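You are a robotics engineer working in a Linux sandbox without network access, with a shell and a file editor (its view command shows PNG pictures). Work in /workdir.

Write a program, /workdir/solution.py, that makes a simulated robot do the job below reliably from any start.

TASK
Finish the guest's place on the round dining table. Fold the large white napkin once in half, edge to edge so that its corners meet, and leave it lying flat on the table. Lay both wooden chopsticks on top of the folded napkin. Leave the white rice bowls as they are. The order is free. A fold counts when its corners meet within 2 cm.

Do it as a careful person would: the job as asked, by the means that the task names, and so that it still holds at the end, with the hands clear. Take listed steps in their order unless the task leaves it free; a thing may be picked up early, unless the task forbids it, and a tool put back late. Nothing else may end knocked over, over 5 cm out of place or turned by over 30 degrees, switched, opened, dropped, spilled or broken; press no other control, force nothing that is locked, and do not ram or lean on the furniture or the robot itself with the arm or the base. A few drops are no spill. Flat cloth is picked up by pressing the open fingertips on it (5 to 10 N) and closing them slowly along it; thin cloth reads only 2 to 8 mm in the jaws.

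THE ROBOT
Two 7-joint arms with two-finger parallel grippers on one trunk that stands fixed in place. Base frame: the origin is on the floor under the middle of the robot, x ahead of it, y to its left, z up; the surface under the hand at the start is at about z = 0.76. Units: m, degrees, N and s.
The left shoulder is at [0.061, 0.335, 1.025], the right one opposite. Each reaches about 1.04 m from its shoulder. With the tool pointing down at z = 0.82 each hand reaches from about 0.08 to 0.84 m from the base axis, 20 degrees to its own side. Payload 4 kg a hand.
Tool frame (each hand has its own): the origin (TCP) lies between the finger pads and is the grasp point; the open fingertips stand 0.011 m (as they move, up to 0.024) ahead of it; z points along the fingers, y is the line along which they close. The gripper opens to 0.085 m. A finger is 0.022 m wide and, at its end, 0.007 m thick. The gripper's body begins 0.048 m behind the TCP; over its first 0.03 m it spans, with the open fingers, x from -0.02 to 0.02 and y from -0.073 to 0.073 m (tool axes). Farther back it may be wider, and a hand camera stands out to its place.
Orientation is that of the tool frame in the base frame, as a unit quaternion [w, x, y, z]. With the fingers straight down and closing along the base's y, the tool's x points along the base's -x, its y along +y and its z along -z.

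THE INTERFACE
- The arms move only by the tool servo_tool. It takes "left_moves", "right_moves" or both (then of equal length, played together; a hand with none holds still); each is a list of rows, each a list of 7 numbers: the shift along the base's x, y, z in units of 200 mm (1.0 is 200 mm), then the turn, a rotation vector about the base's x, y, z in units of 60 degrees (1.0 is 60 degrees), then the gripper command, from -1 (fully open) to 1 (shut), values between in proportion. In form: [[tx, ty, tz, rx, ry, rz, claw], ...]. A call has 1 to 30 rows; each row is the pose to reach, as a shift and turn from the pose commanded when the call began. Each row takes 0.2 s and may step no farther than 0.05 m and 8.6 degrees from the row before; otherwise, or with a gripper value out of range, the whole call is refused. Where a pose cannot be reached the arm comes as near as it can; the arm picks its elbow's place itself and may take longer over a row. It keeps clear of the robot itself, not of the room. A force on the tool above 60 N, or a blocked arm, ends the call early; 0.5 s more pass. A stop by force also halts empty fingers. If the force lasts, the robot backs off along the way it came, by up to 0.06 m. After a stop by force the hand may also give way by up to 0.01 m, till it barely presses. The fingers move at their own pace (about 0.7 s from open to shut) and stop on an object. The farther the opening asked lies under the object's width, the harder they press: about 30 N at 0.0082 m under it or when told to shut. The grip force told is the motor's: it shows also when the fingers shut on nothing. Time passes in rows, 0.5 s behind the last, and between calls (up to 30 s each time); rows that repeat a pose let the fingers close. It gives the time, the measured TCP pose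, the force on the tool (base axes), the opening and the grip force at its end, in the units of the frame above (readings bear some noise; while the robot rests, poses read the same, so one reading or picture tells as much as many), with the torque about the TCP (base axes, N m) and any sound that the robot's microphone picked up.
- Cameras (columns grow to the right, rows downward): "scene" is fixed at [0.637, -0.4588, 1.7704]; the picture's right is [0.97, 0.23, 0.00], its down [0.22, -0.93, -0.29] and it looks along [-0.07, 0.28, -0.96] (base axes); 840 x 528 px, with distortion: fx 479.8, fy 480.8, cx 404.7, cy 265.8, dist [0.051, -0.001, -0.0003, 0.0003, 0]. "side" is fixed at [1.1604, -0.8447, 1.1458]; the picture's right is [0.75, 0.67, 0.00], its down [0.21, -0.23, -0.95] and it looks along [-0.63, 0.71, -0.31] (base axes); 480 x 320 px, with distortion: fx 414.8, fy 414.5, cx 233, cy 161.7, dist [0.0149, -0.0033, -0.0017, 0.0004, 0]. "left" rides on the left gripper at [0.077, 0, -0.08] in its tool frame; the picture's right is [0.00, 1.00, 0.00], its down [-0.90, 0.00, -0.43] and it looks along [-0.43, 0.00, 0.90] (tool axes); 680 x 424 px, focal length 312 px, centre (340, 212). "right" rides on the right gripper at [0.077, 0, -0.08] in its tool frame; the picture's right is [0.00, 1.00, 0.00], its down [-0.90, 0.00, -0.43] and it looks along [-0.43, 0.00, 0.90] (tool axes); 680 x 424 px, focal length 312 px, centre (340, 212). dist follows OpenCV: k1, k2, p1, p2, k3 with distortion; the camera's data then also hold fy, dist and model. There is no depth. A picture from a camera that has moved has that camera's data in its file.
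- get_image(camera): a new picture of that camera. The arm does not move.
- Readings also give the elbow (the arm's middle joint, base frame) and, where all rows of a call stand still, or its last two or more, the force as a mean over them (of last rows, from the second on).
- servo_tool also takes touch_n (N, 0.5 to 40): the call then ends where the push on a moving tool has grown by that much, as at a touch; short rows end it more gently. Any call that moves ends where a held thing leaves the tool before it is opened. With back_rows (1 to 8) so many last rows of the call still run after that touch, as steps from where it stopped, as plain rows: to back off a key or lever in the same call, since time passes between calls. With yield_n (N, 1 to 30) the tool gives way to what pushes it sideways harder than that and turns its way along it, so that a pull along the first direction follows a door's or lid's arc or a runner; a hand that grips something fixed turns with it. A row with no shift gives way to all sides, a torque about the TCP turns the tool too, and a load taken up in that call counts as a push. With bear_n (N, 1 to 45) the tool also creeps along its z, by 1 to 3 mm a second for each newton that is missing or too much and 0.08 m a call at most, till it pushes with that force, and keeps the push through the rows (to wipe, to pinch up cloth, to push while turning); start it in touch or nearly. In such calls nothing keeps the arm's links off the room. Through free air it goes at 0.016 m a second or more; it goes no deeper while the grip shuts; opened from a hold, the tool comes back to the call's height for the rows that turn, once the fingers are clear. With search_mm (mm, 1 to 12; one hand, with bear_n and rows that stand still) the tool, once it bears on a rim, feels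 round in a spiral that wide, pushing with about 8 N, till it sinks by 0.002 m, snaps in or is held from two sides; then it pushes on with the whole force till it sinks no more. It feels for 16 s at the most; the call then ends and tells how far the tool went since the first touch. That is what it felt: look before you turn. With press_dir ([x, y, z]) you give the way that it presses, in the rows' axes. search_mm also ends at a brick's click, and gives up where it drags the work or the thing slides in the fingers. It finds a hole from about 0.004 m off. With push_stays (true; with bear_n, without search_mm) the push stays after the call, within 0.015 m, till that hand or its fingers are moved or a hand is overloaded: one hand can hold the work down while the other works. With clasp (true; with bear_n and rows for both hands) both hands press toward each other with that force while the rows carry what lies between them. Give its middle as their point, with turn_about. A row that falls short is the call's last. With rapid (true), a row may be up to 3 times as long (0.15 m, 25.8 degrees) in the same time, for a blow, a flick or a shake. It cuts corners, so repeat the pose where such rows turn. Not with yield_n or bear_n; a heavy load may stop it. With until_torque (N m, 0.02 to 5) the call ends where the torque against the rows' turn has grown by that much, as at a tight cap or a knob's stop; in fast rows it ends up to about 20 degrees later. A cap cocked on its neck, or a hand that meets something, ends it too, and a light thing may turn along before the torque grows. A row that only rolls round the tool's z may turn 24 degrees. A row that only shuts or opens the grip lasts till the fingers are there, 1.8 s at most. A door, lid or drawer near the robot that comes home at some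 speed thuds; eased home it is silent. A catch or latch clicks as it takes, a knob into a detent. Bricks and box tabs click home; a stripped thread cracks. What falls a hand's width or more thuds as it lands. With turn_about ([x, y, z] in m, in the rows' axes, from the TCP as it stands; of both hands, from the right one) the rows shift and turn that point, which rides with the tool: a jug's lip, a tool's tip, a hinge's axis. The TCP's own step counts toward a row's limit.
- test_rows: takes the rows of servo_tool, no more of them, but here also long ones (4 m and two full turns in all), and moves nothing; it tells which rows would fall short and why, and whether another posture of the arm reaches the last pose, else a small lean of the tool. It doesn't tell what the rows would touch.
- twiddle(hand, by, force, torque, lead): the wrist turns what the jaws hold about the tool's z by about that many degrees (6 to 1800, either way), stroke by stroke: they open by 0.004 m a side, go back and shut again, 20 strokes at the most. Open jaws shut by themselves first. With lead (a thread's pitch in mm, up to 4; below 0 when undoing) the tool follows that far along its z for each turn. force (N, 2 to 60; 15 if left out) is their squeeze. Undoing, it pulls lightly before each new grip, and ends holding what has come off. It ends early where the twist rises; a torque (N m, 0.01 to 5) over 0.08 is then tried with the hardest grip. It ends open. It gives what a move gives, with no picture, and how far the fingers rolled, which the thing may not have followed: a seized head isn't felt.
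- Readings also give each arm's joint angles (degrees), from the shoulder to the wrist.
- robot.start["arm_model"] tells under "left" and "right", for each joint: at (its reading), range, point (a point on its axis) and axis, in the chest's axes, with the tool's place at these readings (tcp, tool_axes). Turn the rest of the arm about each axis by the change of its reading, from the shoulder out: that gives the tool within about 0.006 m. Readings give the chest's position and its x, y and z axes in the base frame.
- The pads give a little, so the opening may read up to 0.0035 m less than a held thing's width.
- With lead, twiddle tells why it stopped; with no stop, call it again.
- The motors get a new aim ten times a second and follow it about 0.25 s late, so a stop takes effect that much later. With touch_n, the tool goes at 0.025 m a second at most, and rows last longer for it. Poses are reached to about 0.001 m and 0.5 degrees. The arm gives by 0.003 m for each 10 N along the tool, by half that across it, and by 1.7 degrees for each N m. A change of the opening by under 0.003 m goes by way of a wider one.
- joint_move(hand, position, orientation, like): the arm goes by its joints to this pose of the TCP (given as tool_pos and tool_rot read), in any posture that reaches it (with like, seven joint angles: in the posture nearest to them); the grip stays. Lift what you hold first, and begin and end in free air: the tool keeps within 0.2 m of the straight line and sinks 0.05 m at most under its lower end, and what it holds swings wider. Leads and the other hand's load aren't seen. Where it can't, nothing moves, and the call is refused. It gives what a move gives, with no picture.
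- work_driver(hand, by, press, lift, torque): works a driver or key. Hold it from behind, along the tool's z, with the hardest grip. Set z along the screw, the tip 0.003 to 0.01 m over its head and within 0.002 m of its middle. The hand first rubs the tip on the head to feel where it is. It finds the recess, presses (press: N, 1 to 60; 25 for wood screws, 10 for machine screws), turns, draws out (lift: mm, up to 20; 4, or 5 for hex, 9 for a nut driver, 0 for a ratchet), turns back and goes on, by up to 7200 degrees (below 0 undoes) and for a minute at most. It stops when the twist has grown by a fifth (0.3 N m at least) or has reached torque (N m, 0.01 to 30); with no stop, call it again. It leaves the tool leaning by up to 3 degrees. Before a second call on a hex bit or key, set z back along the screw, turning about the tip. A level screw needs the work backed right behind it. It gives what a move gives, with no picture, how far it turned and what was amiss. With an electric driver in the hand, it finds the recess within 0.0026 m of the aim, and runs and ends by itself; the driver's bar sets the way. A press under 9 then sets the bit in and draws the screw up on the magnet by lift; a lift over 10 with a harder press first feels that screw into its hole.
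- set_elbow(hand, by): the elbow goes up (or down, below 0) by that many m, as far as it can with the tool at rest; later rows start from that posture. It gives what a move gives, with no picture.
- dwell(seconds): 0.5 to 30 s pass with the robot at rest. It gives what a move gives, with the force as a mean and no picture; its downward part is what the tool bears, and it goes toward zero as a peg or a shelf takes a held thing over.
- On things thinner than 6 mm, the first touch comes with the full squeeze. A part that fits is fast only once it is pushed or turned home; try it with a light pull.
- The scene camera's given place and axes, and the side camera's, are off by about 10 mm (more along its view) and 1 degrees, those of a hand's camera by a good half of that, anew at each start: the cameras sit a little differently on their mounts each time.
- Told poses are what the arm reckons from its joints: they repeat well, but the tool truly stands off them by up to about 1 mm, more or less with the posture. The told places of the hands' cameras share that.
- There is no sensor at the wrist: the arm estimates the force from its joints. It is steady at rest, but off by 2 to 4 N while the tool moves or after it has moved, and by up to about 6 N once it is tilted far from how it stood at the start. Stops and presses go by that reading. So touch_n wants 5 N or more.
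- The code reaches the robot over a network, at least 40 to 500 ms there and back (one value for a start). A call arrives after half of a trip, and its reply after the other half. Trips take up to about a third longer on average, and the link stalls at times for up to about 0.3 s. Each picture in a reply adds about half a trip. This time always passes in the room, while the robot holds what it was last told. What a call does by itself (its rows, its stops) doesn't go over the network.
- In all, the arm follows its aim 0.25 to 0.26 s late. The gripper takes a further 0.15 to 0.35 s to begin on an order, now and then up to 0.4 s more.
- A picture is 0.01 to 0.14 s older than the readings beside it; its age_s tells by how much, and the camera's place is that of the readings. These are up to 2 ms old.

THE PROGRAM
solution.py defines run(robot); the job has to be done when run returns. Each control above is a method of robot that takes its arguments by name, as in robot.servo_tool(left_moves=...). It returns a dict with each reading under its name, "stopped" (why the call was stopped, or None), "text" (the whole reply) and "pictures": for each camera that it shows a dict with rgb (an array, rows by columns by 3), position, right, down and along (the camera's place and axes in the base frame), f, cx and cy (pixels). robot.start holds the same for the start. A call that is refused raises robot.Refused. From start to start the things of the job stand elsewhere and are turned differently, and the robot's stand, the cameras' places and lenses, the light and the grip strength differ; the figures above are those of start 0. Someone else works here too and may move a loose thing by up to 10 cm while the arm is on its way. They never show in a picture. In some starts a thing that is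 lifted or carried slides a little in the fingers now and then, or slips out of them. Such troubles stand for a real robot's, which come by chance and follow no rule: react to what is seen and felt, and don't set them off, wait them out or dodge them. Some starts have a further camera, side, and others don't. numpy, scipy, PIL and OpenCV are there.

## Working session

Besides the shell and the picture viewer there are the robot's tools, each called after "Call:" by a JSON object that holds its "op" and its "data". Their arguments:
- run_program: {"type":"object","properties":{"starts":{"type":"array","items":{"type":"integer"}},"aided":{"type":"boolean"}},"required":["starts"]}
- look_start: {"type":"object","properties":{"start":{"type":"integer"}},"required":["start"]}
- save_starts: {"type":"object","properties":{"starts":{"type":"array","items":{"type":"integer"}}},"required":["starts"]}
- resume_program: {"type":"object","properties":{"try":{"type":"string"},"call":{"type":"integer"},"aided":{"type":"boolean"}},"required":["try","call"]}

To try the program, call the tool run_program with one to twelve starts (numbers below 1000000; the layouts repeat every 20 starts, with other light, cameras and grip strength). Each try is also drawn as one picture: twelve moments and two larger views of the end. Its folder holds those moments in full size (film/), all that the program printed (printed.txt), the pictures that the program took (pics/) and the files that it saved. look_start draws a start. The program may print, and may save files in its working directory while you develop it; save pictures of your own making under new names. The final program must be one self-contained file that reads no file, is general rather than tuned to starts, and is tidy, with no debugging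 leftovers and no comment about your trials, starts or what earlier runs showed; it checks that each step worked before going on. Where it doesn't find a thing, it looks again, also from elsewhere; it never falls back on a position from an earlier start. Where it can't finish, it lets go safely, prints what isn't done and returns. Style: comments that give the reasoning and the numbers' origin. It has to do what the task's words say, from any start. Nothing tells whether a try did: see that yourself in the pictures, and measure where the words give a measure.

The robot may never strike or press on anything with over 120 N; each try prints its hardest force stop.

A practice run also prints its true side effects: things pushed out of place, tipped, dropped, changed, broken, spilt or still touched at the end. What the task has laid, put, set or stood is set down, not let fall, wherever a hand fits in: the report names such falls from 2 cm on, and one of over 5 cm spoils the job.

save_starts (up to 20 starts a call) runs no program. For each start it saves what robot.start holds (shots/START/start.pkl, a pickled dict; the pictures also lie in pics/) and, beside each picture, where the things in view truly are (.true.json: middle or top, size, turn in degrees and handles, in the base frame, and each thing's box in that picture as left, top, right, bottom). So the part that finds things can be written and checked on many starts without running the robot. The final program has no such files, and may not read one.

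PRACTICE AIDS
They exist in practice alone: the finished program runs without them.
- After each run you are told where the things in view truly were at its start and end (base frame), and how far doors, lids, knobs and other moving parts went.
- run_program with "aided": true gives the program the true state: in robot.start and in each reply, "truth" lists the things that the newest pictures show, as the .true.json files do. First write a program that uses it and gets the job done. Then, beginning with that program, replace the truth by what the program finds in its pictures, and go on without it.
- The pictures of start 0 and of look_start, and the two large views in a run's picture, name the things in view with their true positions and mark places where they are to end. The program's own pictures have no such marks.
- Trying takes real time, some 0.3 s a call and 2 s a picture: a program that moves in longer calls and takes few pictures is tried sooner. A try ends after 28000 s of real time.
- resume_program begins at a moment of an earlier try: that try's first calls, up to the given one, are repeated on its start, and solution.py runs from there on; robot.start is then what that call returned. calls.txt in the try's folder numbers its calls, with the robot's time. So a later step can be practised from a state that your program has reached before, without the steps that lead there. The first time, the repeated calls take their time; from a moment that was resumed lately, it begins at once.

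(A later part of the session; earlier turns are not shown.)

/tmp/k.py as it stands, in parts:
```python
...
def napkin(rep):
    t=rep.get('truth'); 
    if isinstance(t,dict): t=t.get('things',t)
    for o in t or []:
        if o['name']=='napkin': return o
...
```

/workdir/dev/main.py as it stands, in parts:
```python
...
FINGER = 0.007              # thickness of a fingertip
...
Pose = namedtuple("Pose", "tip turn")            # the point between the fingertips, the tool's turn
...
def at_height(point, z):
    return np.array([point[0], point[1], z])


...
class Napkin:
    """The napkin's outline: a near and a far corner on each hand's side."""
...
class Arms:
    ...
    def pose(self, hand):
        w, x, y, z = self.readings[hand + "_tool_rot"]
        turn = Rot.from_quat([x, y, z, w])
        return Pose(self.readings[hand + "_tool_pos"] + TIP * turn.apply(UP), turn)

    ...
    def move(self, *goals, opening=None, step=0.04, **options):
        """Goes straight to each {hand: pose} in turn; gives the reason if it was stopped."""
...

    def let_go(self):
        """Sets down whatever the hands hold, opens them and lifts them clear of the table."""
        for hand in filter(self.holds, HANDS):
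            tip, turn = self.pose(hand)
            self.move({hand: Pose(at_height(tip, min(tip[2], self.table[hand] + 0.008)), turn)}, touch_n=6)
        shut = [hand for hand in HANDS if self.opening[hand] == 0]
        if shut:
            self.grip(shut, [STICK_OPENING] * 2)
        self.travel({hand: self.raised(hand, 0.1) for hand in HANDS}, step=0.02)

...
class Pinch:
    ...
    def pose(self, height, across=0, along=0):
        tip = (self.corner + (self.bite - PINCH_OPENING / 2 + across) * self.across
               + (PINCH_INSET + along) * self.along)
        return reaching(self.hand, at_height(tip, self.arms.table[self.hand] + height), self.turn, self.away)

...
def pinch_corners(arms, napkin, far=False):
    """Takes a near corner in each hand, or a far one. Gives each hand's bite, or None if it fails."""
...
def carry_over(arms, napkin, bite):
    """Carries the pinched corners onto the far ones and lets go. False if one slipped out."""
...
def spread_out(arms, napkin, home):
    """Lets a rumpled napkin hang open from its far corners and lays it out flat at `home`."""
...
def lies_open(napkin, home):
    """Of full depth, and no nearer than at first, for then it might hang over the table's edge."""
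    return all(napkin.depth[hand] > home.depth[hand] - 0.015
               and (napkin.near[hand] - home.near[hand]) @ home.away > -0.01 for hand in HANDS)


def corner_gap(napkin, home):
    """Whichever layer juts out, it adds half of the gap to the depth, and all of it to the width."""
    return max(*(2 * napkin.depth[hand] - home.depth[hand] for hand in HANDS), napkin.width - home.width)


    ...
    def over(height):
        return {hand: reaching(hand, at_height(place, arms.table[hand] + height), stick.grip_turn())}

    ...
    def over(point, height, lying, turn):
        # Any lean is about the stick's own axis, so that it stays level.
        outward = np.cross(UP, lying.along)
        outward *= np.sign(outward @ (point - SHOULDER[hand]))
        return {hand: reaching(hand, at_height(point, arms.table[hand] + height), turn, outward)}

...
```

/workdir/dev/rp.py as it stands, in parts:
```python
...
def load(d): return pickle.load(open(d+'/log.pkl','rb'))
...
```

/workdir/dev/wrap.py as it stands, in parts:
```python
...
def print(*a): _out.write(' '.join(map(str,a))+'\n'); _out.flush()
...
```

```bash
cd /workdir; sed -n 520,920p dev/main.py
```

```text
    """
    for attempt in range(3):
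        napkin, first = look_for_napkin(arms)
        views = {hand: [view] for hand, view in zip(HANDS, first)}
        for ahead, aside, height, extra in ((0.05, 0.11, 0.23, 90), (0.02, 0.12, 0.15, 45), (0, 0.12, 0.17, 0)):
            arms.travel({hand: reaching(
                hand, napkin.middle + (ahead - 0.02 * attempt) * napkin.away - aside * napkin.inward(hand)
                + height * UP, napkin.upright(hand, extra)) for hand in HANDS})
            for hand in HANDS:
                views[hand].append(arms.look(hand))
        mounts = {hand: fit_mount(views[hand], napkin) for hand in HANDS}
        if all(mount is not None for mount in mounts.values()):
            for hand in HANDS:
                arms.camera[hand].mount = mounts[hand]
                rgb, seen = views[hand][-1].sample(level_grid(napkin.middle, 0.08, 0.004, CLOTH))
                arms.camera[hand].white = np.median(rgb[seen], axis=0)
            close = [views[hand][-1] for hand in HANDS]
            return sharpen(napkin, close), close
    raise Trouble("the views of the napkin do not agree")


class Pinch:
    """How a hand takes a near corner of the napkin, or a far one.

    Both fingertips have to stand on the table. The hand leans outward to reach a far corner, so
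    there it closes across the side edge; at a near corner it closes across the near edge.
    """

    def __init__(self, arms, napkin, hand, far):
        self.arms, self.hand, self.away = arms, hand, napkin.away
        self.corner = (napkin.far if far else napkin.near)[hand]
        self.across = napkin.inward(hand) if far else napkin.away
        self.along = -napkin.away if far else napkin.inward(hand)
        self.turn = napkin.upright(hand, 90 if far else 0)
        self.bite = BITE

    def pose(self, height, across=0, along=0):
        tip = (self.corner + (self.bite - PINCH_OPENING / 2 + across) * self.across
               + (PINCH_INSET + along) * self.along)
        return reaching(self.hand, at_height(tip, self.arms.table[self.hand] + height), self.turn, self.away)

    def sight(self):
        """Measures the corner anew. False if the hand's camera doesn't show it."""
        corner = find_corner(self.arms.look(self.hand), self.corner, self.across, self.along)
        if corner is not None:
            self.corner = corner
        return corner is not None


def poses(pinches, *place):
    return {pinch.hand: pinch.pose(*place) for pinch in pinches}


def sight_corners(arms, pinches):
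    """Measures the corners from close by; from elsewhere, where glare hides an edge."""
    for place in ((0.06, 0, 0), (0.12, 0.05, 0), (0.12, -0.09, 0), (0.09, 0, 0.04), (0.17, -0.12, 0.03)):
        arms.travel(poses(pinches, *place), opening=0.05)
        pinches = [pinch for pinch in pinches if not pinch.sight()]
        if not pinches:
            return True
    return False


def pinch_corners(arms, napkin, far=False):
    """Takes a near corner in each hand, or a far one. Gives each hand's bite, or None if it fails."""
    pinches = empty = [Pinch(arms, napkin, hand, far) for hand in HANDS]
    # Closing draws the cloth along; hands that would pull against each other first make slack.
    slack = PINCH_OPENING / 2 if far else 0
    for _ in range(4):
        if not sight_corners(arms, empty):
            return None
        hands = [pinch.hand for pinch in empty]
        arms.travel(poses(empty, 0.02), opening=PINCH_OPENING)
        arms.move(poses(empty, 0.005), touch_n=8)
        arms.grip(hands, [PINCH_OPENING] * 5, bear_n=PINCH_FORCE)
        if slack:
            arms.move(poses(empty, CLOTH - TABLE, slack), step=0.004, bear_n=PINCH_FORCE)
        # Cloth that shifts between the closing fingers can end the call early.
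        for _ in range(3):
            closing = np.linspace(max(map(arms.width, hands)), 0, 6)[1:]
            if not arms.grip(hands, [*closing, 0, 0, 0], bear_n=PINCH_FORCE):
                break
        if not far:
            arms.table.update({hand: arms.pose(hand).tip[2] - (CLOTH - TABLE) for hand in hands})
        arms.move(poses(empty, 0.012, slack), step=0.01)
        empty = [pinch for pinch in pinches if not arms.holds(pinch.hand)]
        if not empty:
            return {pinch.hand: pinch.bite for pinch in pinches}
        arms.grip([pinch.hand for pinch in empty], [BRUSH_OPENING] * 2)
        for pinch in empty:
            pinch.bite += 0.0015
    return None


def follow_far_corners(arms, napkin, reach):
    """Moves the outline's far corners to where the cameras now see them. True if both were seen."""
    found = {hand: find_corner(arms.look(hand), napkin.far[hand], -napkin.away, napkin.inward(hand), reach)
             for hand in HANDS}
    shifts = {hand: found[hand] - napkin.far[hand] for hand in HANDS if found[hand] is not None}
    if shifts:
        for hand in HANDS:                       # a hidden corner has gone along with the other
            napkin.far[hand] = napkin.far[hand] + shifts.get(hand, next(iter(shifts.values())))
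    return len(shifts) == 2


def carry_over(arms, napkin, bite):
    """Carries the pinched corners onto the far ones and lets go. False if one slipped out."""
    away = napkin.away
    length = np.mean(list(napkin.depth.values()))

    def both(points, height):
        return {hand: reaching(hand, at_height(points[hand], arms.table[hand] + height), napkin.upright(hand), away)
                for hand in HANDS}

    def landing(ahead, aside=0):
        # Once it is free, the doubled bite lies out ahead of the fingers, by 2 mm over its length.
        return {hand: napkin.far[hand] + (PINCH_INSET - aside) * napkin.inward(hand)
                + (ahead - bite[hand] - 0.002) * away for hand in HANDS}

    def low(points, height):
        # A leaning hand has its near finger lower, the more so once it is open.
        return {hand: Pose(tip + (BRUSH_OPENING / 2 + FINGER) * (turn.apply(UP) @ away) * UP, turn)
                for hand, (tip, turn) in both(points, height).items()}

    def carried(*goals):
        if not arms.move(*goals, step=0.02) and all(arms.holds(hand) for hand in HANDS):
            return True
        # What is still held is laid down well short of the far corners, which must stay bare.
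        arms.move(both(landing(-0.4 * length), 0.2 * length), step=0.02)
        return False

    # Lifting the edge straight up draws the rest toward the robot by half the lift, which takes
    # the far corners clear of the turntable and into easier reach. They are followed by eye.
    lift = 0.41 * length
    start = {hand: arms.pose(hand).tip for hand in HANDS}
    for hand in HANDS:
        napkin.far[hand] = napkin.far[hand] - lift / 2 * away
    if not carried(both(start, lift), both({hand: start[hand] + lift / 2 * away for hand in HANDS}, lift)):
        return False
    # The way down stays inside the circle about the crease, so the cloth is never taut.
    seen = False
    for back, height in ((0.36, 0.39), (0.2, 0.3), (0.07, 0.14)):
        seen = seen or follow_far_corners(arms, napkin, 0.035)
        if not carried(both(landing(-back * length), height * length)):
            return False
    if not carried(low(landing(0), 0.0075)):
        return False
    arms.grip(HANDS, [BRUSH_OPENING] * 2)

    # The edge stays hooked back from the pinch. The near finger strokes it out, right at the
    # corner: first well over the two flat layers (2 mm), then just over them.
    past_edge = BRUSH_OPENING / 2 + max(bite.values()) + 0.012
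    for approach, height in ((0.0075, 0.005), (0.03, 0.003)):
        arms.move(low(landing(0, 0.008), approach))
        arms.move(low(landing(0, 0.008), height), low(landing(past_edge, 0.008), height), step=0.005)
        arms.travel({hand: arms.raised(hand, 0.03) for hand in HANDS})
    return True


def spread_out(arms, napkin, home):
    """Lets a rumpled napkin hang open from its far corners and lays it out flat at `home`."""
    def both(corners, ahead, height, inset):
        return {hand: reaching(hand, at_height(corners[hand] + ahead * home.away + inset * home.inward(hand),
                                               arms.table[hand] + height), home.upright(hand, 90), home.away)
                for hand in HANDS}

    arms.travel(both(napkin.far, 0, 0.18, -0.08), opening=OPEN)
    follow_far_corners(arms, napkin, 0.045)
    if not pinch_corners(arms, napkin, far=True):
        return
    hang = max(home.depth.values()) + 0.04
    slack = BITE + 0.004
    arms.move(both(napkin.far, -0.04, hang / 2, slack), both(napkin.far, -0.1, hang, slack),
              both(home.near, -0.08, hang, slack), step=0.02)
    # The lower edge trails as it touches down, short of its place, and is then drawn taut.
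    arms.move(both(home.near, -0.02, hang - 0.06, slack), both(home.far, -0.05, 0.04, slack),
              both(home.far, -0.008, 0.012, BITE), step=0.02)


def lies_open(napkin, home):
    """Of full depth, and no nearer than at first, for then it might hang over the table's edge."""
    return all(napkin.depth[hand] > home.depth[hand] - 0.015
               and (napkin.near[hand] - home.near[hand]) @ home.away > -0.01 for hand in HANDS)


def corner_gap(napkin, home):
    """Whichever layer juts out, it adds half of the gap to the depth, and all of it to the width."""
    return max(*(2 * napkin.depth[hand] - home.depth[hand] for hand in HANDS), napkin.width - home.width)


def fold_napkin(arms, home, views):
    """Folds the napkin, anew if need be. Gives the fold's outline and the views that show it."""
    napkin = Napkin(dict(home.near), dict(home.far))
    for _ in range(8):
        folded = False
        strays = [stick for view in views for stick in find_sticks(view, napkin.middle, 0.25)
                  if napkin.covers(stick.points(), 0).any()]
        if strays:
            set_aside(arms, max(strays, key=lambda stick: stick.length), napkin)
        elif lies_open(napkin, home):
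            bite = pinch_corners(arms, napkin)
            folded = bite and carry_over(arms, napkin, bite)
            if bite and not folded:
                arms.let_go()
                spread_out(arms, napkin, home)
        else:
            spread_out(arms, napkin, home)
        arms.let_go()
        napkin, views = look_for_napkin(arms)
        print("gap", folded, corner_gap(napkin, home), napkin.depth, home.depth)
        # The outline alone would not show a rumpled top layer, so the corners must have been held.
        if folded and corner_gap(napkin, home) < CORNER_GAP:
            return napkin, views
    raise Trouble("the napkin's corners could not be brought together")


# -------------------------------------------------------------------------------- the chopsticks

Study = namedtuple("Study", "hand stick others bowls")


def sight_sticks(arms, napkin, views):
    """Yields what looks like a chopstick: on and by the napkin first, then farther afield."""
    def nearest_first(sticks):
        return sorted(sticks, key=lambda stick: stick.distance_to(napkin.middle))

    yield from nearest_first(stick for view in views for stick in find_sticks(view, napkin.middle, 0.25))
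    for hand, x, y in (("right", 0.56, -0.36), ("right", 0.56, -0.56), ("right", 0.66, -0.26),
                       ("right", 0.45, -0.45), ("left", 0.56, 0.36), ("left", 0.6, 0.56)):
        arms.travel(alone(hand, lookout(hand, x, y, 0.33)), opening=OPEN)
        yield from nearest_first(find_sticks(arms.look(hand), (0.65, y), 0.36))


def study_stick(arms, stick, napkin):
    """Looks at a sighting from above, with the hand on its side. None if it is no chopstick."""
    hand = "left" if stick.middle[1] > napkin.middle[1] + 0.05 else "right"
    stick = stick.facing([-1, -SIDE[hand], 0])           # the half turn that the last joint allows
    for height, aside in ((0.24, 0), (0.24, 0.03), (0.28, -0.04)):
        # The camera looks forward along the stick, so it stands back to see both ends.
        tip = stick.middle - 0.05 * stick.along + aside * np.cross(UP, stick.along)
        arms.travel(alone(hand, reaching(hand, at_height(tip, TABLE + height), stick.grip_turn())), opening=OPEN)
        view = arms.look(hand)
        sticks = sorted(find_sticks(view, stick.middle, 0.3), key=lambda each: each.distance_to(stick.points()).mean())
        if not sticks or sticks[0].distance_to(stick.middle) > 0.12:
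            break
        stick = sticks[0].facing(stick.along)
        if stick.is_whole():
            return Study(hand, stick, sticks[1:], find_bowls(view, stick.middle, 0.3))
    return None


def choose_grip(study):
    """How far from its middle to take the stick, so that the gripper has room and hardly leans."""
    hand, stick, others, bowls = study
    across = np.cross(UP, stick.along)

    def merit(offset):
        place = stick.middle + offset * stick.along

        def outline(half_along, half_across):
            return np.array([place + a * half_along * stick.along + b * half_across * across
                             for a in (-1, 0, 1) for b in np.linspace(-1, 1, 9)])

        # The fingers' ends must miss other sticks. At the height of a bowl's rim the gripper
        # measures 0.04 by 0.095 m. More room than 12 mm is not worth an uneven hold.
        room = [other.distance_to(outline(0.011, STICK_OPENING / 2 + FINGER)).min() - STICK_RADIUS
                for other in others]
        room += [np.linalg.norm((outline(0.02, 0.048) - bowl)[:, :2], axis=1).min() - BOWL_RADIUS for bowl in bowls]
        lean = (reaching(hand, place, stick.grip_turn()).turn * stick.grip_turn().inv()).magnitude()
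        return min(room + [0.012]) - 0.05 * abs(offset) - 0.02 * lean

    return max(np.linspace(-0.09, 0.09, 19), key=merit)


def pick_stick(arms, hand, stick, offset):
    """Takes the stick at `offset` from its middle. False if that failed."""
    place = stick.middle + offset * stick.along

    def over(height):
        return {hand: reaching(hand, at_height(place, arms.table[hand] + height), stick.grip_turn())}

    # A last look from just over the bowls' height, for the stick may have been moved meanwhile.
    arms.travel(over(BOWL_HEIGHT + 0.015))
    if not any(stick.in_line_with(seen) and seen.distance_to(place) < 0.02
               for seen in find_sticks(arms.look(hand), stick.middle, 0.2)):
        return False
    arms.grip([hand], [STICK_OPENING])
    if arms.move(over(0.012), touch_n=8):                # the gripper has met something
        return False
    arms.move(over(-0.004), touch_n=5)
    tip, turn = arms.pose(hand)
    if tip[2] > arms.table[hand] + 0.0045:               # a finger stands on another stick
        return False
    arms.travel({hand: Pose(tip + 0.002 * UP, turn)})    # so that the fingers don't scrape
    arms.grip([hand], [0, 0])
    return arms.width(hand) > STICK_RADIUS


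def lay_stick(arms, study, offset, goal):
    """Carries the held stick low over the table and sets it down as `goal`, unless it slips out."""
    hand, stick, _, bowls = study
    tip, turn = arms.pose(hand)
    swung = goal.grip_turn() * stick.grip_turn().inv() * turn
    target = goal.middle + offset * goal.along

    def over(point, height, lying, turn):
        # Any lean is about the stick's own axis, so that it stays level.
        outward = np.cross(UP, lying.along)
        outward *= np.sign(outward @ (point - SHOULDER[hand]))
        return {hand: reaching(hand, at_height(point, arms.table[hand] + height), turn, outward)}

    # It goes high only until it has passed any bowl, and is turned only once it has arrived.
    blocked = [point for point in np.linspace(tip, target, 40)
               if any(stick.distance_to(bowl + tip - point) < BOWL_RADIUS + 0.008 for bowl in bowls)]
    height = BOWL_HEIGHT + 0.02 if blocked else CARRY_HEIGHT
    way = [{hand: Pose(at_height(tip, arms.table[hand] + height), turn)},
           *(over(point, height, stick, turn) for point in blocked[-1:]),
           over(target, CARRY_HEIGHT, stick, turn), over(target, CARRY_HEIGHT, goal, swung)]
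    if arms.move(*way, step=0.025) or not arms.holds(hand):
        return
    # The stick lies 2 mm under the fingertips and the cloth is 3 mm high; leaning lowers a finger.
    lean = abs(arms.pose(hand).turn.apply(UP) @ np.cross(UP, goal.along))
    arms.move(over(target, 0.005 + (0.008 + FINGER) * lean, goal, swung), touch_n=5)
    arms.grip([hand], [0.016] * 2)


def move_stick(arms, study, goal):
    """One attempt to lay the studied stick down as `goal`; the next look tells how it went."""
    offset = choose_grip(study)
    print("move", study, offset)
    if pick_stick(arms, study.hand, study.stick, offset):
        lay_stick(arms, study, offset, goal)
    arms.let_go()


def set_aside(arms, sighting, napkin):
    """Shifts a chopstick that lies on the unfolded napkin until it is 4 cm beside it."""
    study = study_stick(arms, sighting, napkin)
    if study:
        stick, outward = study.stick, -napkin.inward(study.hand)
        shift = napkin.width / 2 + 0.04 - ((stick.points() - napkin.middle) @ outward).min()
        move_stick(arms, study, stick._replace(middle=stick.middle + shift * outward))


def next_stick(arms, napkin, views):
    """The chopsticks that lie on the napkin, and the study of one that doesn't (or None)."""
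    def on_napkin(sticks):
        return [stick for stick in sticks if stick.lies_on(napkin)]

    # They are counted within one picture, so that none counts twice.
    laid = max((on_napkin(find_sticks(view, napkin.middle, 0.25)) for view in views), key=len)
    sightings = sight_sticks(arms, napkin, views)
    while len(laid) < 2 and (sighting := next(sightings, None)):
        if any(other.in_line_with(sighting) for other in laid):
            continue
        study = study_stick(arms, sighting, napkin)
        if study and not study.stick.lies_on(napkin):
            return laid, study
        if study:
            laid = max(laid, on_napkin([study.stick, *study.others]), key=len)
    return laid, None


def lay_chopsticks(arms, napkin, views):
    """Lays chopsticks along the folded napkin until two are seen on it. Gives its last outline."""
    for _ in range(10):
        laid, study = next_stick(arms, napkin, views)
        print("laid", laid)
        if len(laid) >= 2:
            return napkin
        if study is None:
            raise Trouble("a chopstick was not found")
        lanes = [Stick(napkin.middle + lane * napkin.away, napkin.inward(study.hand), STICK_LENGTH) for lane in LANES]
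        move_stick(arms, study, max(lanes, key=lambda lane: min(
            (other.distance_to(lane.points()).min() for other in laid), default=0)))
        napkin, views = look_for_napkin(arms)
    raise Trouble("a chopstick could not be brought onto the napkin")


def run(robot):
    arms = Arms(robot)
    undone = ["folding the napkin", "laying both chopsticks on it"]
    try:
        for hand in HANDS:
            arms.take_posture(hand, parked(hand))
        home, views = calibrate(arms)
        napkin, views = fold_napkin(arms, home, views)
        undone = undone[1:]
        napkin = lay_chopsticks(arms, napkin, views)
        if corner_gap(napkin, home) >= CORNER_GAP:
            undone = ["keeping the napkin's corners together"]
            raise Trouble("the fold has shifted under the chopsticks")
        print("Done: the napkin is folded and both chopsticks lie on it.")
    except (Trouble, robot.Refused) as trouble:
        print(f"Not done: {' and '.join(undone)} ({trouble}).")
        try:
            arms.let_go()
        except (Trouble, robot.Refused) as trouble:
            print(f"The hands are not clear of the table ({trouble}).")
```

```bash
cd /workdir; cat dev/wrap.py; ls runs/017_start6 runs/017_start6/film; cat runs/017_start6/calls.txt | tail -12; sed -n 38,200p runs/017_start15/out.txt | cut -c1-330
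```

```text
# ---- development wrapper (not part of the solution) ----
import pickle as _pickle, traceback as _tb, builtins as _bi
_out=open('out.txt','w')
def print(*a): _out.write(' '.join(map(str,a))+'\n'); _out.flush()
np.set_printoptions(suppress=True,precision=4,linewidth=200)
class _Rec:
    def __init__(s,robot): s._r=robot; s.start=robot.start; s.Refused=robot.Refused; s.log=[]; s.last=robot.start; s.hook=None
    def __getattr__(s,name):
        f=getattr(s._r,name)
        def call(**kw):
            if s.hook: kw=s.hook(s,name,kw) or kw
            r=f(**kw); fn=[fr.name for fr in _tb.extract_stack()[:-1] if fr.name not in ('<listcomp>','<dictcomp>','<genexpr>','play','call')]
            fn=fn[fn.index('_run')+1:] if '_run' in fn else fn[-3:]
            s.log.append((name,kw,r,fn)); t=r.get('truth') or []
            line=f"{len(s.log):3d} {'/'.join(fn[-2:]):34s}"
            if name=='get_image': line+=kw['camera']
            else:
                s.last=r; line+=f"t {r['t']:.0f}"
                for h in HANDS:
                    if h+'_moves' in kw or kw.get('hand')==h:
                        line+=f" {h[0]} {np.round(np.array(r[h+'_tool_pos'])*1000,1).tolist()} Fz {r[h+'_ft_force'][2]:.0f} w {r[h+'_gripper_width']*1000:.1f} g {r[h+'_grip_force']:.0f}"
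                n=[o for o in t if o['name']=='napkin']
                if n and 'own_corners' in n[0] and any('pinch' in x or 'carry' in x or 'spread' in x for x in fn):
                    c=np.array(n[0]['own_corners'])*1000; u=np.array([.989,-.148,0]); v=np.array([.148,.989,0])
                    line+=f" | top {n[0]['top_z']} L {np.round([(c[1]-c[0])@u,-(c[1]-c[0])@v,(c[1]-c[0])[2]]).astype(int)} R {np.round([(c[2]-c[3])@u,(c[2]-c[3])@v,(c[2]-c[3])[2]]).astype(int)}"
                if r['stopped']: line+=' STOP '+r['stopped'][:70]
            print(line); return r
        return call
_run=run
def run(robot):
    R=_Rec(robot)
    if '_setup' in globals(): _setup(R)
    try: _run(R)
    except Exception: print(_tb.format_exc()); _bi.print(_tb.format_exc()[-600:])
    _pickle.dump((robot.start,R.log),open('log.pkl','wb'))
runs/017_start6:
calls.txt
film
film.png
log.pkl
out.txt
pics
printed.txt
solution.py

runs/017_start6/film:
00_0s.png
01_25s.png
02_37s.png
03_55s.png
04_66s.png
05_76s.png
06_88s.png
07_104s.png
08_118s.png
09_142s.png
10_159s.png
11_168s.png
80 147.7 s servo_tool
81 149.4 s servo_tool
82 150.4 s servo_tool
83 151.9 s servo_tool
84 158.7 s servo_tool
85 159.7 s servo_tool
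86 161.4 s servo_tool
87 162.9 s servo_tool
88 164.4 s servo_tool
89 166.9 s servo_tool
90 167.1 s get_image
91 167.4 s get_image
 37 travel/move                       t 72 l [808.4, 139.9, 881.9] Fz -2 w 35.1 g 0 r [772.1, -119.5, 884.3] Fz 2 w 34.9 g 0
 38 travel/move                       t 75 l [544.8, 150.5, 1112.4] Fz -2 w 85.3 g 0 r [544.4, -149.6, 1112.8] Fz -1 w 85.3 g 0
 39 look_for_napkin/look              left
 40 look_for_napkin/look              right
gap True 0.005731592854055834 {'left': np.float64(0.14045216999832028), 'right': np.float64(0.14382006535204053)} {'left': np.float64(0.27956125119413694), 'right': np.float64(0.28313939045066944)}
 41 travel/move                       t 78 l [473.6, 299.1, 1084.3] Fz -2 w 85.3 g 0 r [554.2, -359.6, 1112.4] Fz 0 w 85.3 g 0
 42 sight_sticks/look                 right
 43 travel/move                       t 82 l [473.6, 300.0, 1082.8] Fz -1 w 85.3 g 0 r [719.9, -260.4, 1025.6] Fz 0 w 85.3 g 0
 44 study_stick/look                  right
laid []
move Study(hand='right', stick=Stick(middle=array([ 0.6735, -0.2696,  0.763 ]), along=array([-0.9848, -0.1737, -0.    ]), length=np.float64(0.2515541464031837)), others=[Stick(middle=array([ 0.6006, -0.3922,  0.763 ]), along=array([ 0.9963,  0.0854, -0.    ]), length=np.float64(0.25325716678656796))], bowls=[]) 0.0
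 45 travel/move                       t 85 r [673.7, -268.2, 857.8] Fz -2 w 85.3 g 0
 46 pick_stick/look                   right
 47 pick_stick/grip                   t 87 r [673.8, -268.3, 857.7] Fz -2 w 24.4 g 0
 48 pick_stick/move                   t 90 r [673.1, -270.0, 795.7] Fz 1 w 24.4 g 0
 49 pick_stick/move                   t 91 r [673.0, -269.3, 784.2] Fz 2 w 24.4 g 0 STOP stopped in row 1 (right hand): the force on the tool changed by as muc
 50 travel/move                       t 92 r [673.1, -269.2, 786.1] Fz -1 w 24.4 g 0
 51 pick_stick/grip                   t 94 r [673.1, -269.3, 786.1] Fz -0 w 7.1 g 42
 52 lay_stick/move                    t 100 r [686.6, 27.0, 825.7] Fz -1 w 7.1 g 42
 53 lay_stick/move                    t 102 r [687.5, 25.8, 790.7] Fz 2 w 7.1 g 42
 54 lay_stick/grip                    t 103 r [687.3, 26.3, 791.6] Fz 1 w 16.0 g 0
 55 travel/move                       t 105 l [473.7, 300.0, 1082.8] Fz -4 w 85.3 g 0 r [686.8, 25.0, 882.9] Fz -1 w 16.0 g 0
 56 travel/move                       t 108 l [542.7, 151.3, 1114.5] Fz -3 w 85.3 g 0 r [543.6, -149.4, 1113.3] Fz -1 w 84.8 g 0
 57 look_for_napkin/look              left
 58 look_for_napkin/look              right
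 59 travel/move                       t 110 l [474.0, 300.7, 1082.4] Fz -4 w 85.3 g 0 r [553.3, -360.8, 1114.0] Fz 0 w 84.8 g 0
 60 sight_sticks/look                 right
 61 travel/move                       t 114 l [473.9, 298.0, 1082.4] Fz -1 w 85.3 g 0 r [652.3, -386.8, 1023.8] Fz 0 w 84.8 g 0
 62 study_stick/look                  right
laid [Stick(middle=array([0.6918, 0.021 , 0.763 ]), along=array([0.1154, 0.9933, 0.    ]), length=np.float64(0.24948160873536254))]
move Study(hand='right', stick=Stick(middle=array([ 0.6013, -0.3901,  0.763 ]), along=array([-0.9967, -0.0812, -0.    ]), length=np.float64(0.2546116767118206)), others=[], bowls=[array([ 0.6406, -0.5376,  0.819 ])]) 0.0
 63 travel/move                       t 116 r [601.0, -390.4, 858.6] Fz 0 w 84.8 g 0
 64 pick_stick/look                   right
 65 pick_stick/grip                   t 118 r [600.8, -390.3, 858.4] Fz 0 w 24.4 g 0
 66 pick_stick/move                   t 121 r [601.8, -390.5, 796.0] Fz 1 w 24.4 g 0
 67 pick_stick/move                   t 122 r [601.5, -390.2, 784.2] Fz 1 w 24.4 g 0 STOP stopped in row 1 (right hand): the force on the tool changed by as muc
 68 travel/move                       t 123 r [601.5, -390.1, 786.4] Fz -1 w 24.4 g 0
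 69 pick_stick/grip                   t 125 r [601.6, -390.1, 786.3] Fz 0 w 7.1 g 42
 70 lay_stick/move                    t 131 r [722.7, 19.5, 826.4] Fz 1 w 7.1 g 42
 71 lay_stick/move                    t 133 r [723.1, 19.3, 792.7] Fz 2 w 7.1 g 43
 72 lay_stick/grip                    t 135 r [723.5, 19.3, 790.5] Fz 0 w 16.0 g 0
 73 travel/move                       t 136 l [473.9, 298.3, 1082.5] Fz -0 w 85.3 g 0 r [722.5, 18.6, 883.7] Fz -0 w 16.0 g 0
 74 travel/move                       t 139 l [543.8, 149.6, 1113.3] Fz 0 w 85.3 g 0 r [542.9, -150.3, 1113.3] Fz 1 w 85.3 g 0
 75 look_for_napkin/look              left
 76 look_for_napkin/look              right
 77 travel/move                       t 141 l [473.5, 300.6, 1083.3] Fz -3 w 85.3 g 0 r [750.4, -27.2, 1022.8] Fz -0 w 85.3 g 0
 78 study_stick/look                  right
laid [Stick(middle=array([0.692 , 0.0209, 0.763 ]), along=array([0.1139, 0.9935, 0.    ]), length=np.float64(0.25194505061750405))]
move Study(hand='right', stick=Stick(middle=array([0.7253, 0.0253, 0.763 ]), along=array([-0.5374,  0.8433,  0.    ]), length=np.float64(0.2621859439613587)), others=[Stick(middle=array([0.6896, 0.0252, 0.763 ]), along=array([0.127 , 0.9919, 0.    ]), length=np.float64(0.25136532531005895))], bowls=[]) -0.009999999999999995
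 79 travel/move                       t 143 r [726.0, 13.9, 857.4] Fz 0 w 85.3 g 0
 80 pick_stick/look                   right
 81 pick_stick/grip                   t 144 r [726.0, 13.7, 857.1] Fz 1 w 24.4 g 0
 82 pick_stick/move                   t 147 r [726.2, 15.4, 796.4] Fz 2 w 24.4 g 0
 83 pick_stick/move                   t 149 r [727.2, 15.1, 788.4] Fz 1 w 24.4 g 0 STOP stopped in row 1 (right hand): the force on the tool changed by as muc
 84 travel/move                       t 150 l [473.8, 300.2, 1083.2] Fz -0 w 85.3 g 0 r [725.5, 14.4, 882.5] Fz 0 w 24.4 g 0
 85 travel/move                       t 153 l [543.8, 149.5, 1113.2] Fz -2 w 85.3 g 0 r [543.8, -150.4, 1112.6] Fz -1 w 85.3 g 0
 86 look_for_napkin/look              left
 87 look_for_napkin/look              right
 88 travel/move                       t 156 l [473.5, 300.2, 1083.7] Fz -3 w 85.3 g 0 r [749.9, -27.3, 1022.8] Fz 0 w 85.3 g 0
 89 study_stick/look                  right
laid [Stick(middle=array([0.6917, 0.0212, 0.763 ]), along=array([ 0.113 ,  0.9936, -0.    ]), length=np.float64(0.25079519134396877))]
move Study(hand='right', stick=Stick(middle=array([0.7255, 0.0247, 0.763 ]), along=array([-0.537 ,  0.8436,  0.    ]), length=np.float64(0.26172686031193604)), others=[Stick(middle=array([0.6898, 0.0246, 0.763 ]), along=array([0.1273, 0.9919, 0.    ]), length=np.float64(0.24987820466977295))], bowls=[]) -0.009999999999999995
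 90 travel/move                       t 157 r [725.4, 13.5, 858.5] Fz 1 w 85.3 g 0
 91 pick_stick/look                   right
 92 pick_stick/grip                   t 159 r [725.3, 13.4, 858.2] Fz 2 w 23.9 g 0
 93 pick_stick/move                   t 162 r [726.8, 14.0, 795.2] Fz 1 w 23.9 g 0
 94 pick_stick/move                   t 163 r [727.3, 14.1, 788.3] Fz 0 w 23.9 g 0 STOP stopped in row 1 (right hand): the force on the tool changed by as muc
 95 travel/move                       t 164 r [727.2, 13.9, 789.6] Fz -2 w 23.9 g 0
 96 pick_stick/grip                   t 166 r [727.1, 14.1, 790.4] Fz 2 w 6.9 g 42
 97 lay_stick/move                    t 168 r [719.9, 12.7, 825.2] Fz -1 w 6.9 g 42
 98 lay_stick/move                    t 170 r [721.0, 11.9, 792.4] Fz -1 w 6.9 g 42
 99 lay_stick/grip                    t 171 r [720.9, 11.8, 791.9] Fz 0 w 16.0 g 0
100 travel/move                       t 173 l [473.7, 300.1, 1083.5] Fz -4 w 85.3 g 0 r [719.5, 11.3, 883.4] Fz 0 w 16.0 g 0
101 travel/move                       t 175 l [543.9, 149.5, 1113.2] Fz -2 w 85.3 g 0 r [543.5, -150.5, 1113.0] Fz -1 w 85.3 g 0
102 look_for_napkin/look              left
103 look_for_napkin/look              right
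laid [Stick(middle=array([0.6915, 0.0214, 0.763 ]), along=array([0.1104, 0.9939, 0.    ]), length=np.float64(0.2506243304278309)), Stick(middle=array([0.7282, 0.0146, 0.763 ]), along=array([ 0.1181,  0.993 , -0.    ]), length=np.float64(0.2491337949529104))]
Done: the napkin is folded and both chopsticks lie on it.
```

```bash
cd /workdir; python3 - <<'E'
import pickle,numpy as np
s,log=pickle.load(open('runs/017_start6/log.pkl','rb'))
for i in (83,84,85,86):
    n,kw,r,fn=log[i]; print(i+1,n,{k:(len(v) if isinstance(v,list) else v) for k,v in kw.items()}); print(r['text'][:1500]); print()
E
```

```text
84 servo_tool {'right_moves': 30}
t: 158.7
left_tool_pos: [0.4739, 0.3001, 1.0833]
left_tool_rot: [0.088, 0.702, 0.701, 0.091]
left_ft_force: [0.8, -0.9, 1.2]
left_moment: [0.02, 0.09, 0.07]
left_gripper_width: 0.0853
left_grip_force: 0.1
left_joint angles: [-8.2, 4.5, -14.4, 97.0, 3.2, 64.2, -97.0]
left_elbow: [0.09, 0.34, 1.4439]
right_tool_pos: [0.7178, 0.0086, 0.8256]
right_tool_rot: [0.094, -0.67, 0.732, -0.083]
right_ft_force: [2.3, 0.8, 0.3]
right_moment: [-0.1, 0.68, -0.15]
right_gripper_width: 0.0068
right_grip_force: 38.7
right_joint angles: [33.7, 62.2, 11.0, 45.7, -3.4, 59.8, -123.3]
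right_elbow: [0.3729, -0.1278, 1.22]
right joints allow a turn about the tool's z of: [60.0, -320.0]
chest position: [-0.0001, -0.0, 1.0246]
chest axes: [[1.0, 0.0, 0.0], [0.0, 1.0, 0.0], [0.0, 0.0, 1.0]]

85 servo_tool {'right_moves': 1}
t: 159.7
left_tool_pos: [0.4739, 0.3001, 1.0833]
left_tool_rot: [0.088, 0.702, 0.701, 0.091]
left_ft_force: [1.4, -1.0, 1.2]
left_moment: [0.0, 0.19, 0.08]
left_gripper_width: 0.0853
left_grip_force: 0.1
left_joint angles: [-8.2, 4.5, -14.4, 97.0, 3.2, 64.2, -97.0]
left_elbow: [0.09, 0.34, 1.4439]
right_tool_pos: [0.7203, 0.0088, 0.8255]
right_tool_rot: [0.072, -0.625, 0.772, -0.089]
right_ft_force: [1.6, 1.7, -1.3]
right_moment: [-0.21, 0.39, -0.24]
right_gripper_width: 0.0068
right_grip_force: 38.7
right_joint angles: [34.5, 65.6, 13.5, 38.0, -3.8, 67.2, -130.7]
right_elbow: [0.379, -0.117, 1.197]
right joints allow a turn about the tool's z of: [50.0, -320.0]
chest position: [-0.0001, -0.0, 1.0246]
chest axes: [[1.0, 0.0, 0.0], [0.0, 1.0, 0.0], [0.0, 0.0, 1.0]]

86 servo_tool {'right_moves': 1, 'touch_n': 5}
t: 161.4
left_tool_pos: [0.474, 0.3001, 1.0832]
left_tool_rot: [0.088, 0.702, 0.701, 0.091]
left_ft_force: [1.3, -0.6, 1.3]
left_moment: [-0.03, 0.18, 0.09]
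left_gripper_width: 0.0853
left_grip_force: 0.0
left_joint angles: [-8.2, 4.5, -14.4, 97.0, 3.1, 64.2, -97.0]
left_elbow: [0.09, 0.34, 1.4439]
right_tool_pos: [0.719, 0.009, 0.8101]
right_tool_rot: [0.07, -0.625, 0.773, -0.086]
right_ft_force: [0.3, 0.5, 0.6]
right_moment: [-0.12, 0.29, -0.21]
right_gripper_width: 0.0068
right_grip_force: 38.6
right_joint angles: [34.5, 66.6, 13.3, 38.6, -4.1, 66.0, -130.8]
right_elbow: [0.3819, -0.1161, 1.1909]
right joints allow a turn about the tool's z of: [50.0, -320.0]
chest position: [-0.0, -0.0, 1.0246]
chest axes: [[1.0, 0.0, -0.0001], [0.0, 1.0, 0.0], [0.0001, 0.0, 1.0]]
stopped in row 1 (right hand): the force on the tool changed by as much as was asked; the commanded pose now lies on the row's line, as far along as the tool got

87 servo_tool {'right_moves': 2}
t: 162.9
left_tool_pos: [0.4739, 0.3001, 1.0833]
left_tool_rot: [0.088, 0.702, 0.701, 0.091]
left_ft_force: [1.1, -0.8, 1.3]
left_mean force: [1.02, -0.62, 1.31]
left_moment: [-0.04, 0.14, 0.1]
left_gripper_width: 0.0853
left_grip_force: 0.0
left_joint angles: [-8.2, 4.5, -14.4, 97.0, 3.2, 64.2, -97.0]
left_elbow: [0.09, 0.34, 1.4439]
right_tool_pos: [0.7194, 0.0095, 0.8106]
right_tool_rot: [0.07, -0.625, 0.772, -0.086]
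right_ft_force: [1.1, 1.1, 0.8]
right_mean force: [1.0, 1.19, 0.72]
right_moment: [-0.25, 0.4, -0.3]
right_gripper_width: 0.016
right_grip_force: 0.1
right_joint angles: [34.5, 66.5, 13.4, 38.5, -4.1, 66.0, -130.8]
right_elbow: [0.3819, -0.1161, 1.1909]
right joints allow a turn about the tool's z of: [50.0, -320.0]
chest position: [-0.0001, -0.0, 1.0246]
chest axes: [[1.0, 0.0, 0.0], [0.0, 1.0, 0.0], [0.0, 0.0, 1.0]]
```

View /workdir/runs/017_start6/film/10_159s.png

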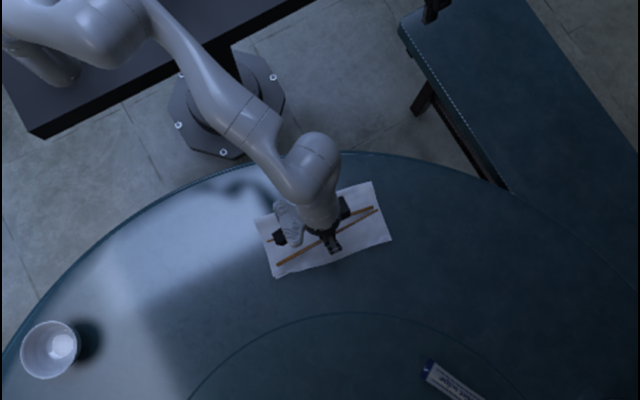

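```bash
cd /workdir/dev; cp main.py main_v4.py; python3 - <<'E'
s=open('main.py').read()
def rep(a,b):
    global s
    assert s.count(a)==1,(s.count(a),a); s=s.replace(a,b)
rep('''    def let_go(self):
''','''    def set_down(self, hand, pose):
        """Lowers what the hand holds to the pose, or onto whatever is in the way."""
        # The force reading drifts by 2 to 4 N in motion, so an early touch is felt for again.
        for _ in range(3):
            if not self.move({hand: pose}, touch_n=6) or self.pose(hand).tip[2] < pose.tip[2] + 0.004:
                return

    def let_go(self):
''')
rep('''            self.move({hand: Pose(at_height(tip, min(tip[2], self.table[hand] + 0.008)), turn)}, touch_n=6)
''','''            self.set_down(hand, Pose(at_height(tip, min(tip[2], self.table[hand] + 0.008)), turn))
''')
rep('''    arms.move(over(target, 0.005 + (0.008 + FINGER) * lean, goal, swung), touch_n=5)
''','''    arms.set_down(hand, over(target, 0.005 + (0.008 + FINGER) * lean, goal, swung)[hand])
''')
rep('''        print("gap", folded, corner_gap(napkin, home), napkin.depth, home.depth)
''','')
rep('''    print("move", study, offset)
''','')
rep('''        print("laid", laid)
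''','')
rep('''    napkin = Napkin(dict(home.near), dict(home.far))
    for _ in range(8):
''','''    napkin = Napkin(dict(home.near), dict(home.far))
    lifted = False                               # until then it is flat, even if someone has moved it
    for _ in range(8):
''')
rep('''        elif lies_open(napkin, home):
            bite = pinch_corners(arms, napkin)
            folded = bite and carry_over(arms, napkin, bite)
            if bite and not folded:
                arms.let_go()
                spread_out(arms, napkin, home)
        else:
            spread_out(arms, napkin, home)
''','''        elif lifted and not lies_open(napkin, home):
            spread_out(arms, napkin, home)
        elif bite := pinch_corners(arms, napkin):
            lifted = True
            folded = carry_over(arms, napkin, bite)
            if not folded:
                arms.let_go()
                spread_out(arms, napkin, home)
''')
open('main.py','w').write(s)
E
cat x3.py; cat br.py; cat ident.py | head -20; awk '{ if (length($0)>110) print FILENAME": "FNR": "length($0) }' main.py
```

```text
# provoked slips: (hand, number of the carried() call, row)
VAR={0:('left',0,2),1:('left',0,7),2:('left',2,1),3:('right',0,2),4:('right',0,7),5:('right',2,1),
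6:('left',4,0),7:('right',4,0),8:('both',1,0),10:('both',0,3),11:('left',3,0),12:('right',1,0)}
def _setup(R):
    V=VAR[ident(R)]; print('note',V); n=[0]
    def hook(s,name,kw):
        if any(fr.name=='carried' for fr in _tb.extract_stack()):
            n[0]+=1
            if n[0]-1==V[1]:
                for h in HANDS:
                    rows=kw[h+'_moves']; k=min(V[2],len(rows)-1)
                    rows[k:k]=[rows[k][:6]+[0.6 if V[0] in (h,'both') else 1] for _ in range(3)]
                    rows+= [rows[-1]]*3
        if False:
            for h in HANDS: s.log.append(('get_image',dict(camera=h),s._r.get_image(camera=h),['extra']))
        return kw
    R.hook=hook
def lay_chopsticks(arms,napkin,views): return napkin
import sys,glob,re
for d in sorted(glob.glob(f'../runs/{sys.argv[1]}_start*'),key=lambda d:int(d.split('start')[1])):
    L=open(d+'/out.txt').read().splitlines(); out=[]; prev=None
    for l in L:
        m=re.match(r' *(\d+) (\S+)',l)
        if not m:
            out.append('\n    '+re.sub(r"np.float64|'left': |'right': ",'',re.sub(r'(\.\d{3})\d+',r'\1',l))[:110]+' '); continue
        f=m.group(2); k=None
        if f=='sight/look' and prev!=f: k='look'
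        if f=='pinch_corners/move' and prev=='pinch_corners/grip' and 'g 0' not in l.split('|')[0][-8:] : k='w'+'/'.join(re.findall(r' w (\S+)',l))
        if f=='spread_out/move': k='SPREAD'+'/'.join(re.findall(r' w (\S+)',l))
        if f=='spread_out/travel': k='far:'
        if 'STOP' in l and 'changed by' not in l: k=(k or f)+' '+l[l.find('STOP'):][:60]
        if k: out.append(f'{m.group(1)}:{k} ')
        prev=f
    print('==',d[8:],''.join(out).replace('\n    note',''))
_T={0: [0.4492, 0.0974, 0.4972, -0.3838], 1: [0.5118, 0.1817, 0.4852, -0.2456], 2: [0.5128, 0.1795, 0.4732, -0.2678], 3: [0.4563, 0.0567, 0.4811, -0.3464], 4: [0.457, 0.0497, 0.4963, -0.3834], 5: [0.459, 0.0235, 0.5139, -0.3594], 6: [0.5315, 0.1157, 0.4916, -0.232], 7: [0.5129, 0.1812, 0.5526, -0.2963], 8: [0.5325, 0.1053, 0.5139, -0.3584], 9: [0.5354, 0.0946, 0.4639, -0.4274], 10: [0.5276, 0.1314, 0.4809, -0.2531], 11: [0.5173, 0.1658, 0.5648, -0.2724], 12: [0.5369, 0.0859, 0.5156, -0.3555], 13: [0.4536, 0.0757, 0.478, -0.3639], 14: [0.5187, 0.1607, 0.5448, -0.3103], 15: [0.4557, 0.0598, 0.4645, -0.2818], 16: [0.4538, 0.075, 0.527, -0.3398], 17: [0.4562, 0.0569, 0.558, -0.4518], 18: [0.5306, 0.1176, 0.5401, -0.3187], 19: [0.5321, 0.1073, 0.5178, -0.3539]}
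def ident(robot):
    x=np.r_[robot.start['left_tool_pos'][:2],robot.start['right_tool_pos'][:2]]
    return min(_T,key=lambda k:np.linalg.norm(x-_T[k]))
main.py: 417: 111
main.py: 531: 112
main.py: 638: 116
main.py: 767: 113
main.py: 769: 119
main.py: 794: 116
main.py: 897: 118
```

```bash
cd /workdir/dev; cat main.py wrap.py ident.py x3.py > ../solution.py; python3 -c "import ast;ast.parse(open('../solution.py').read())"
```

```text
(no output)
```

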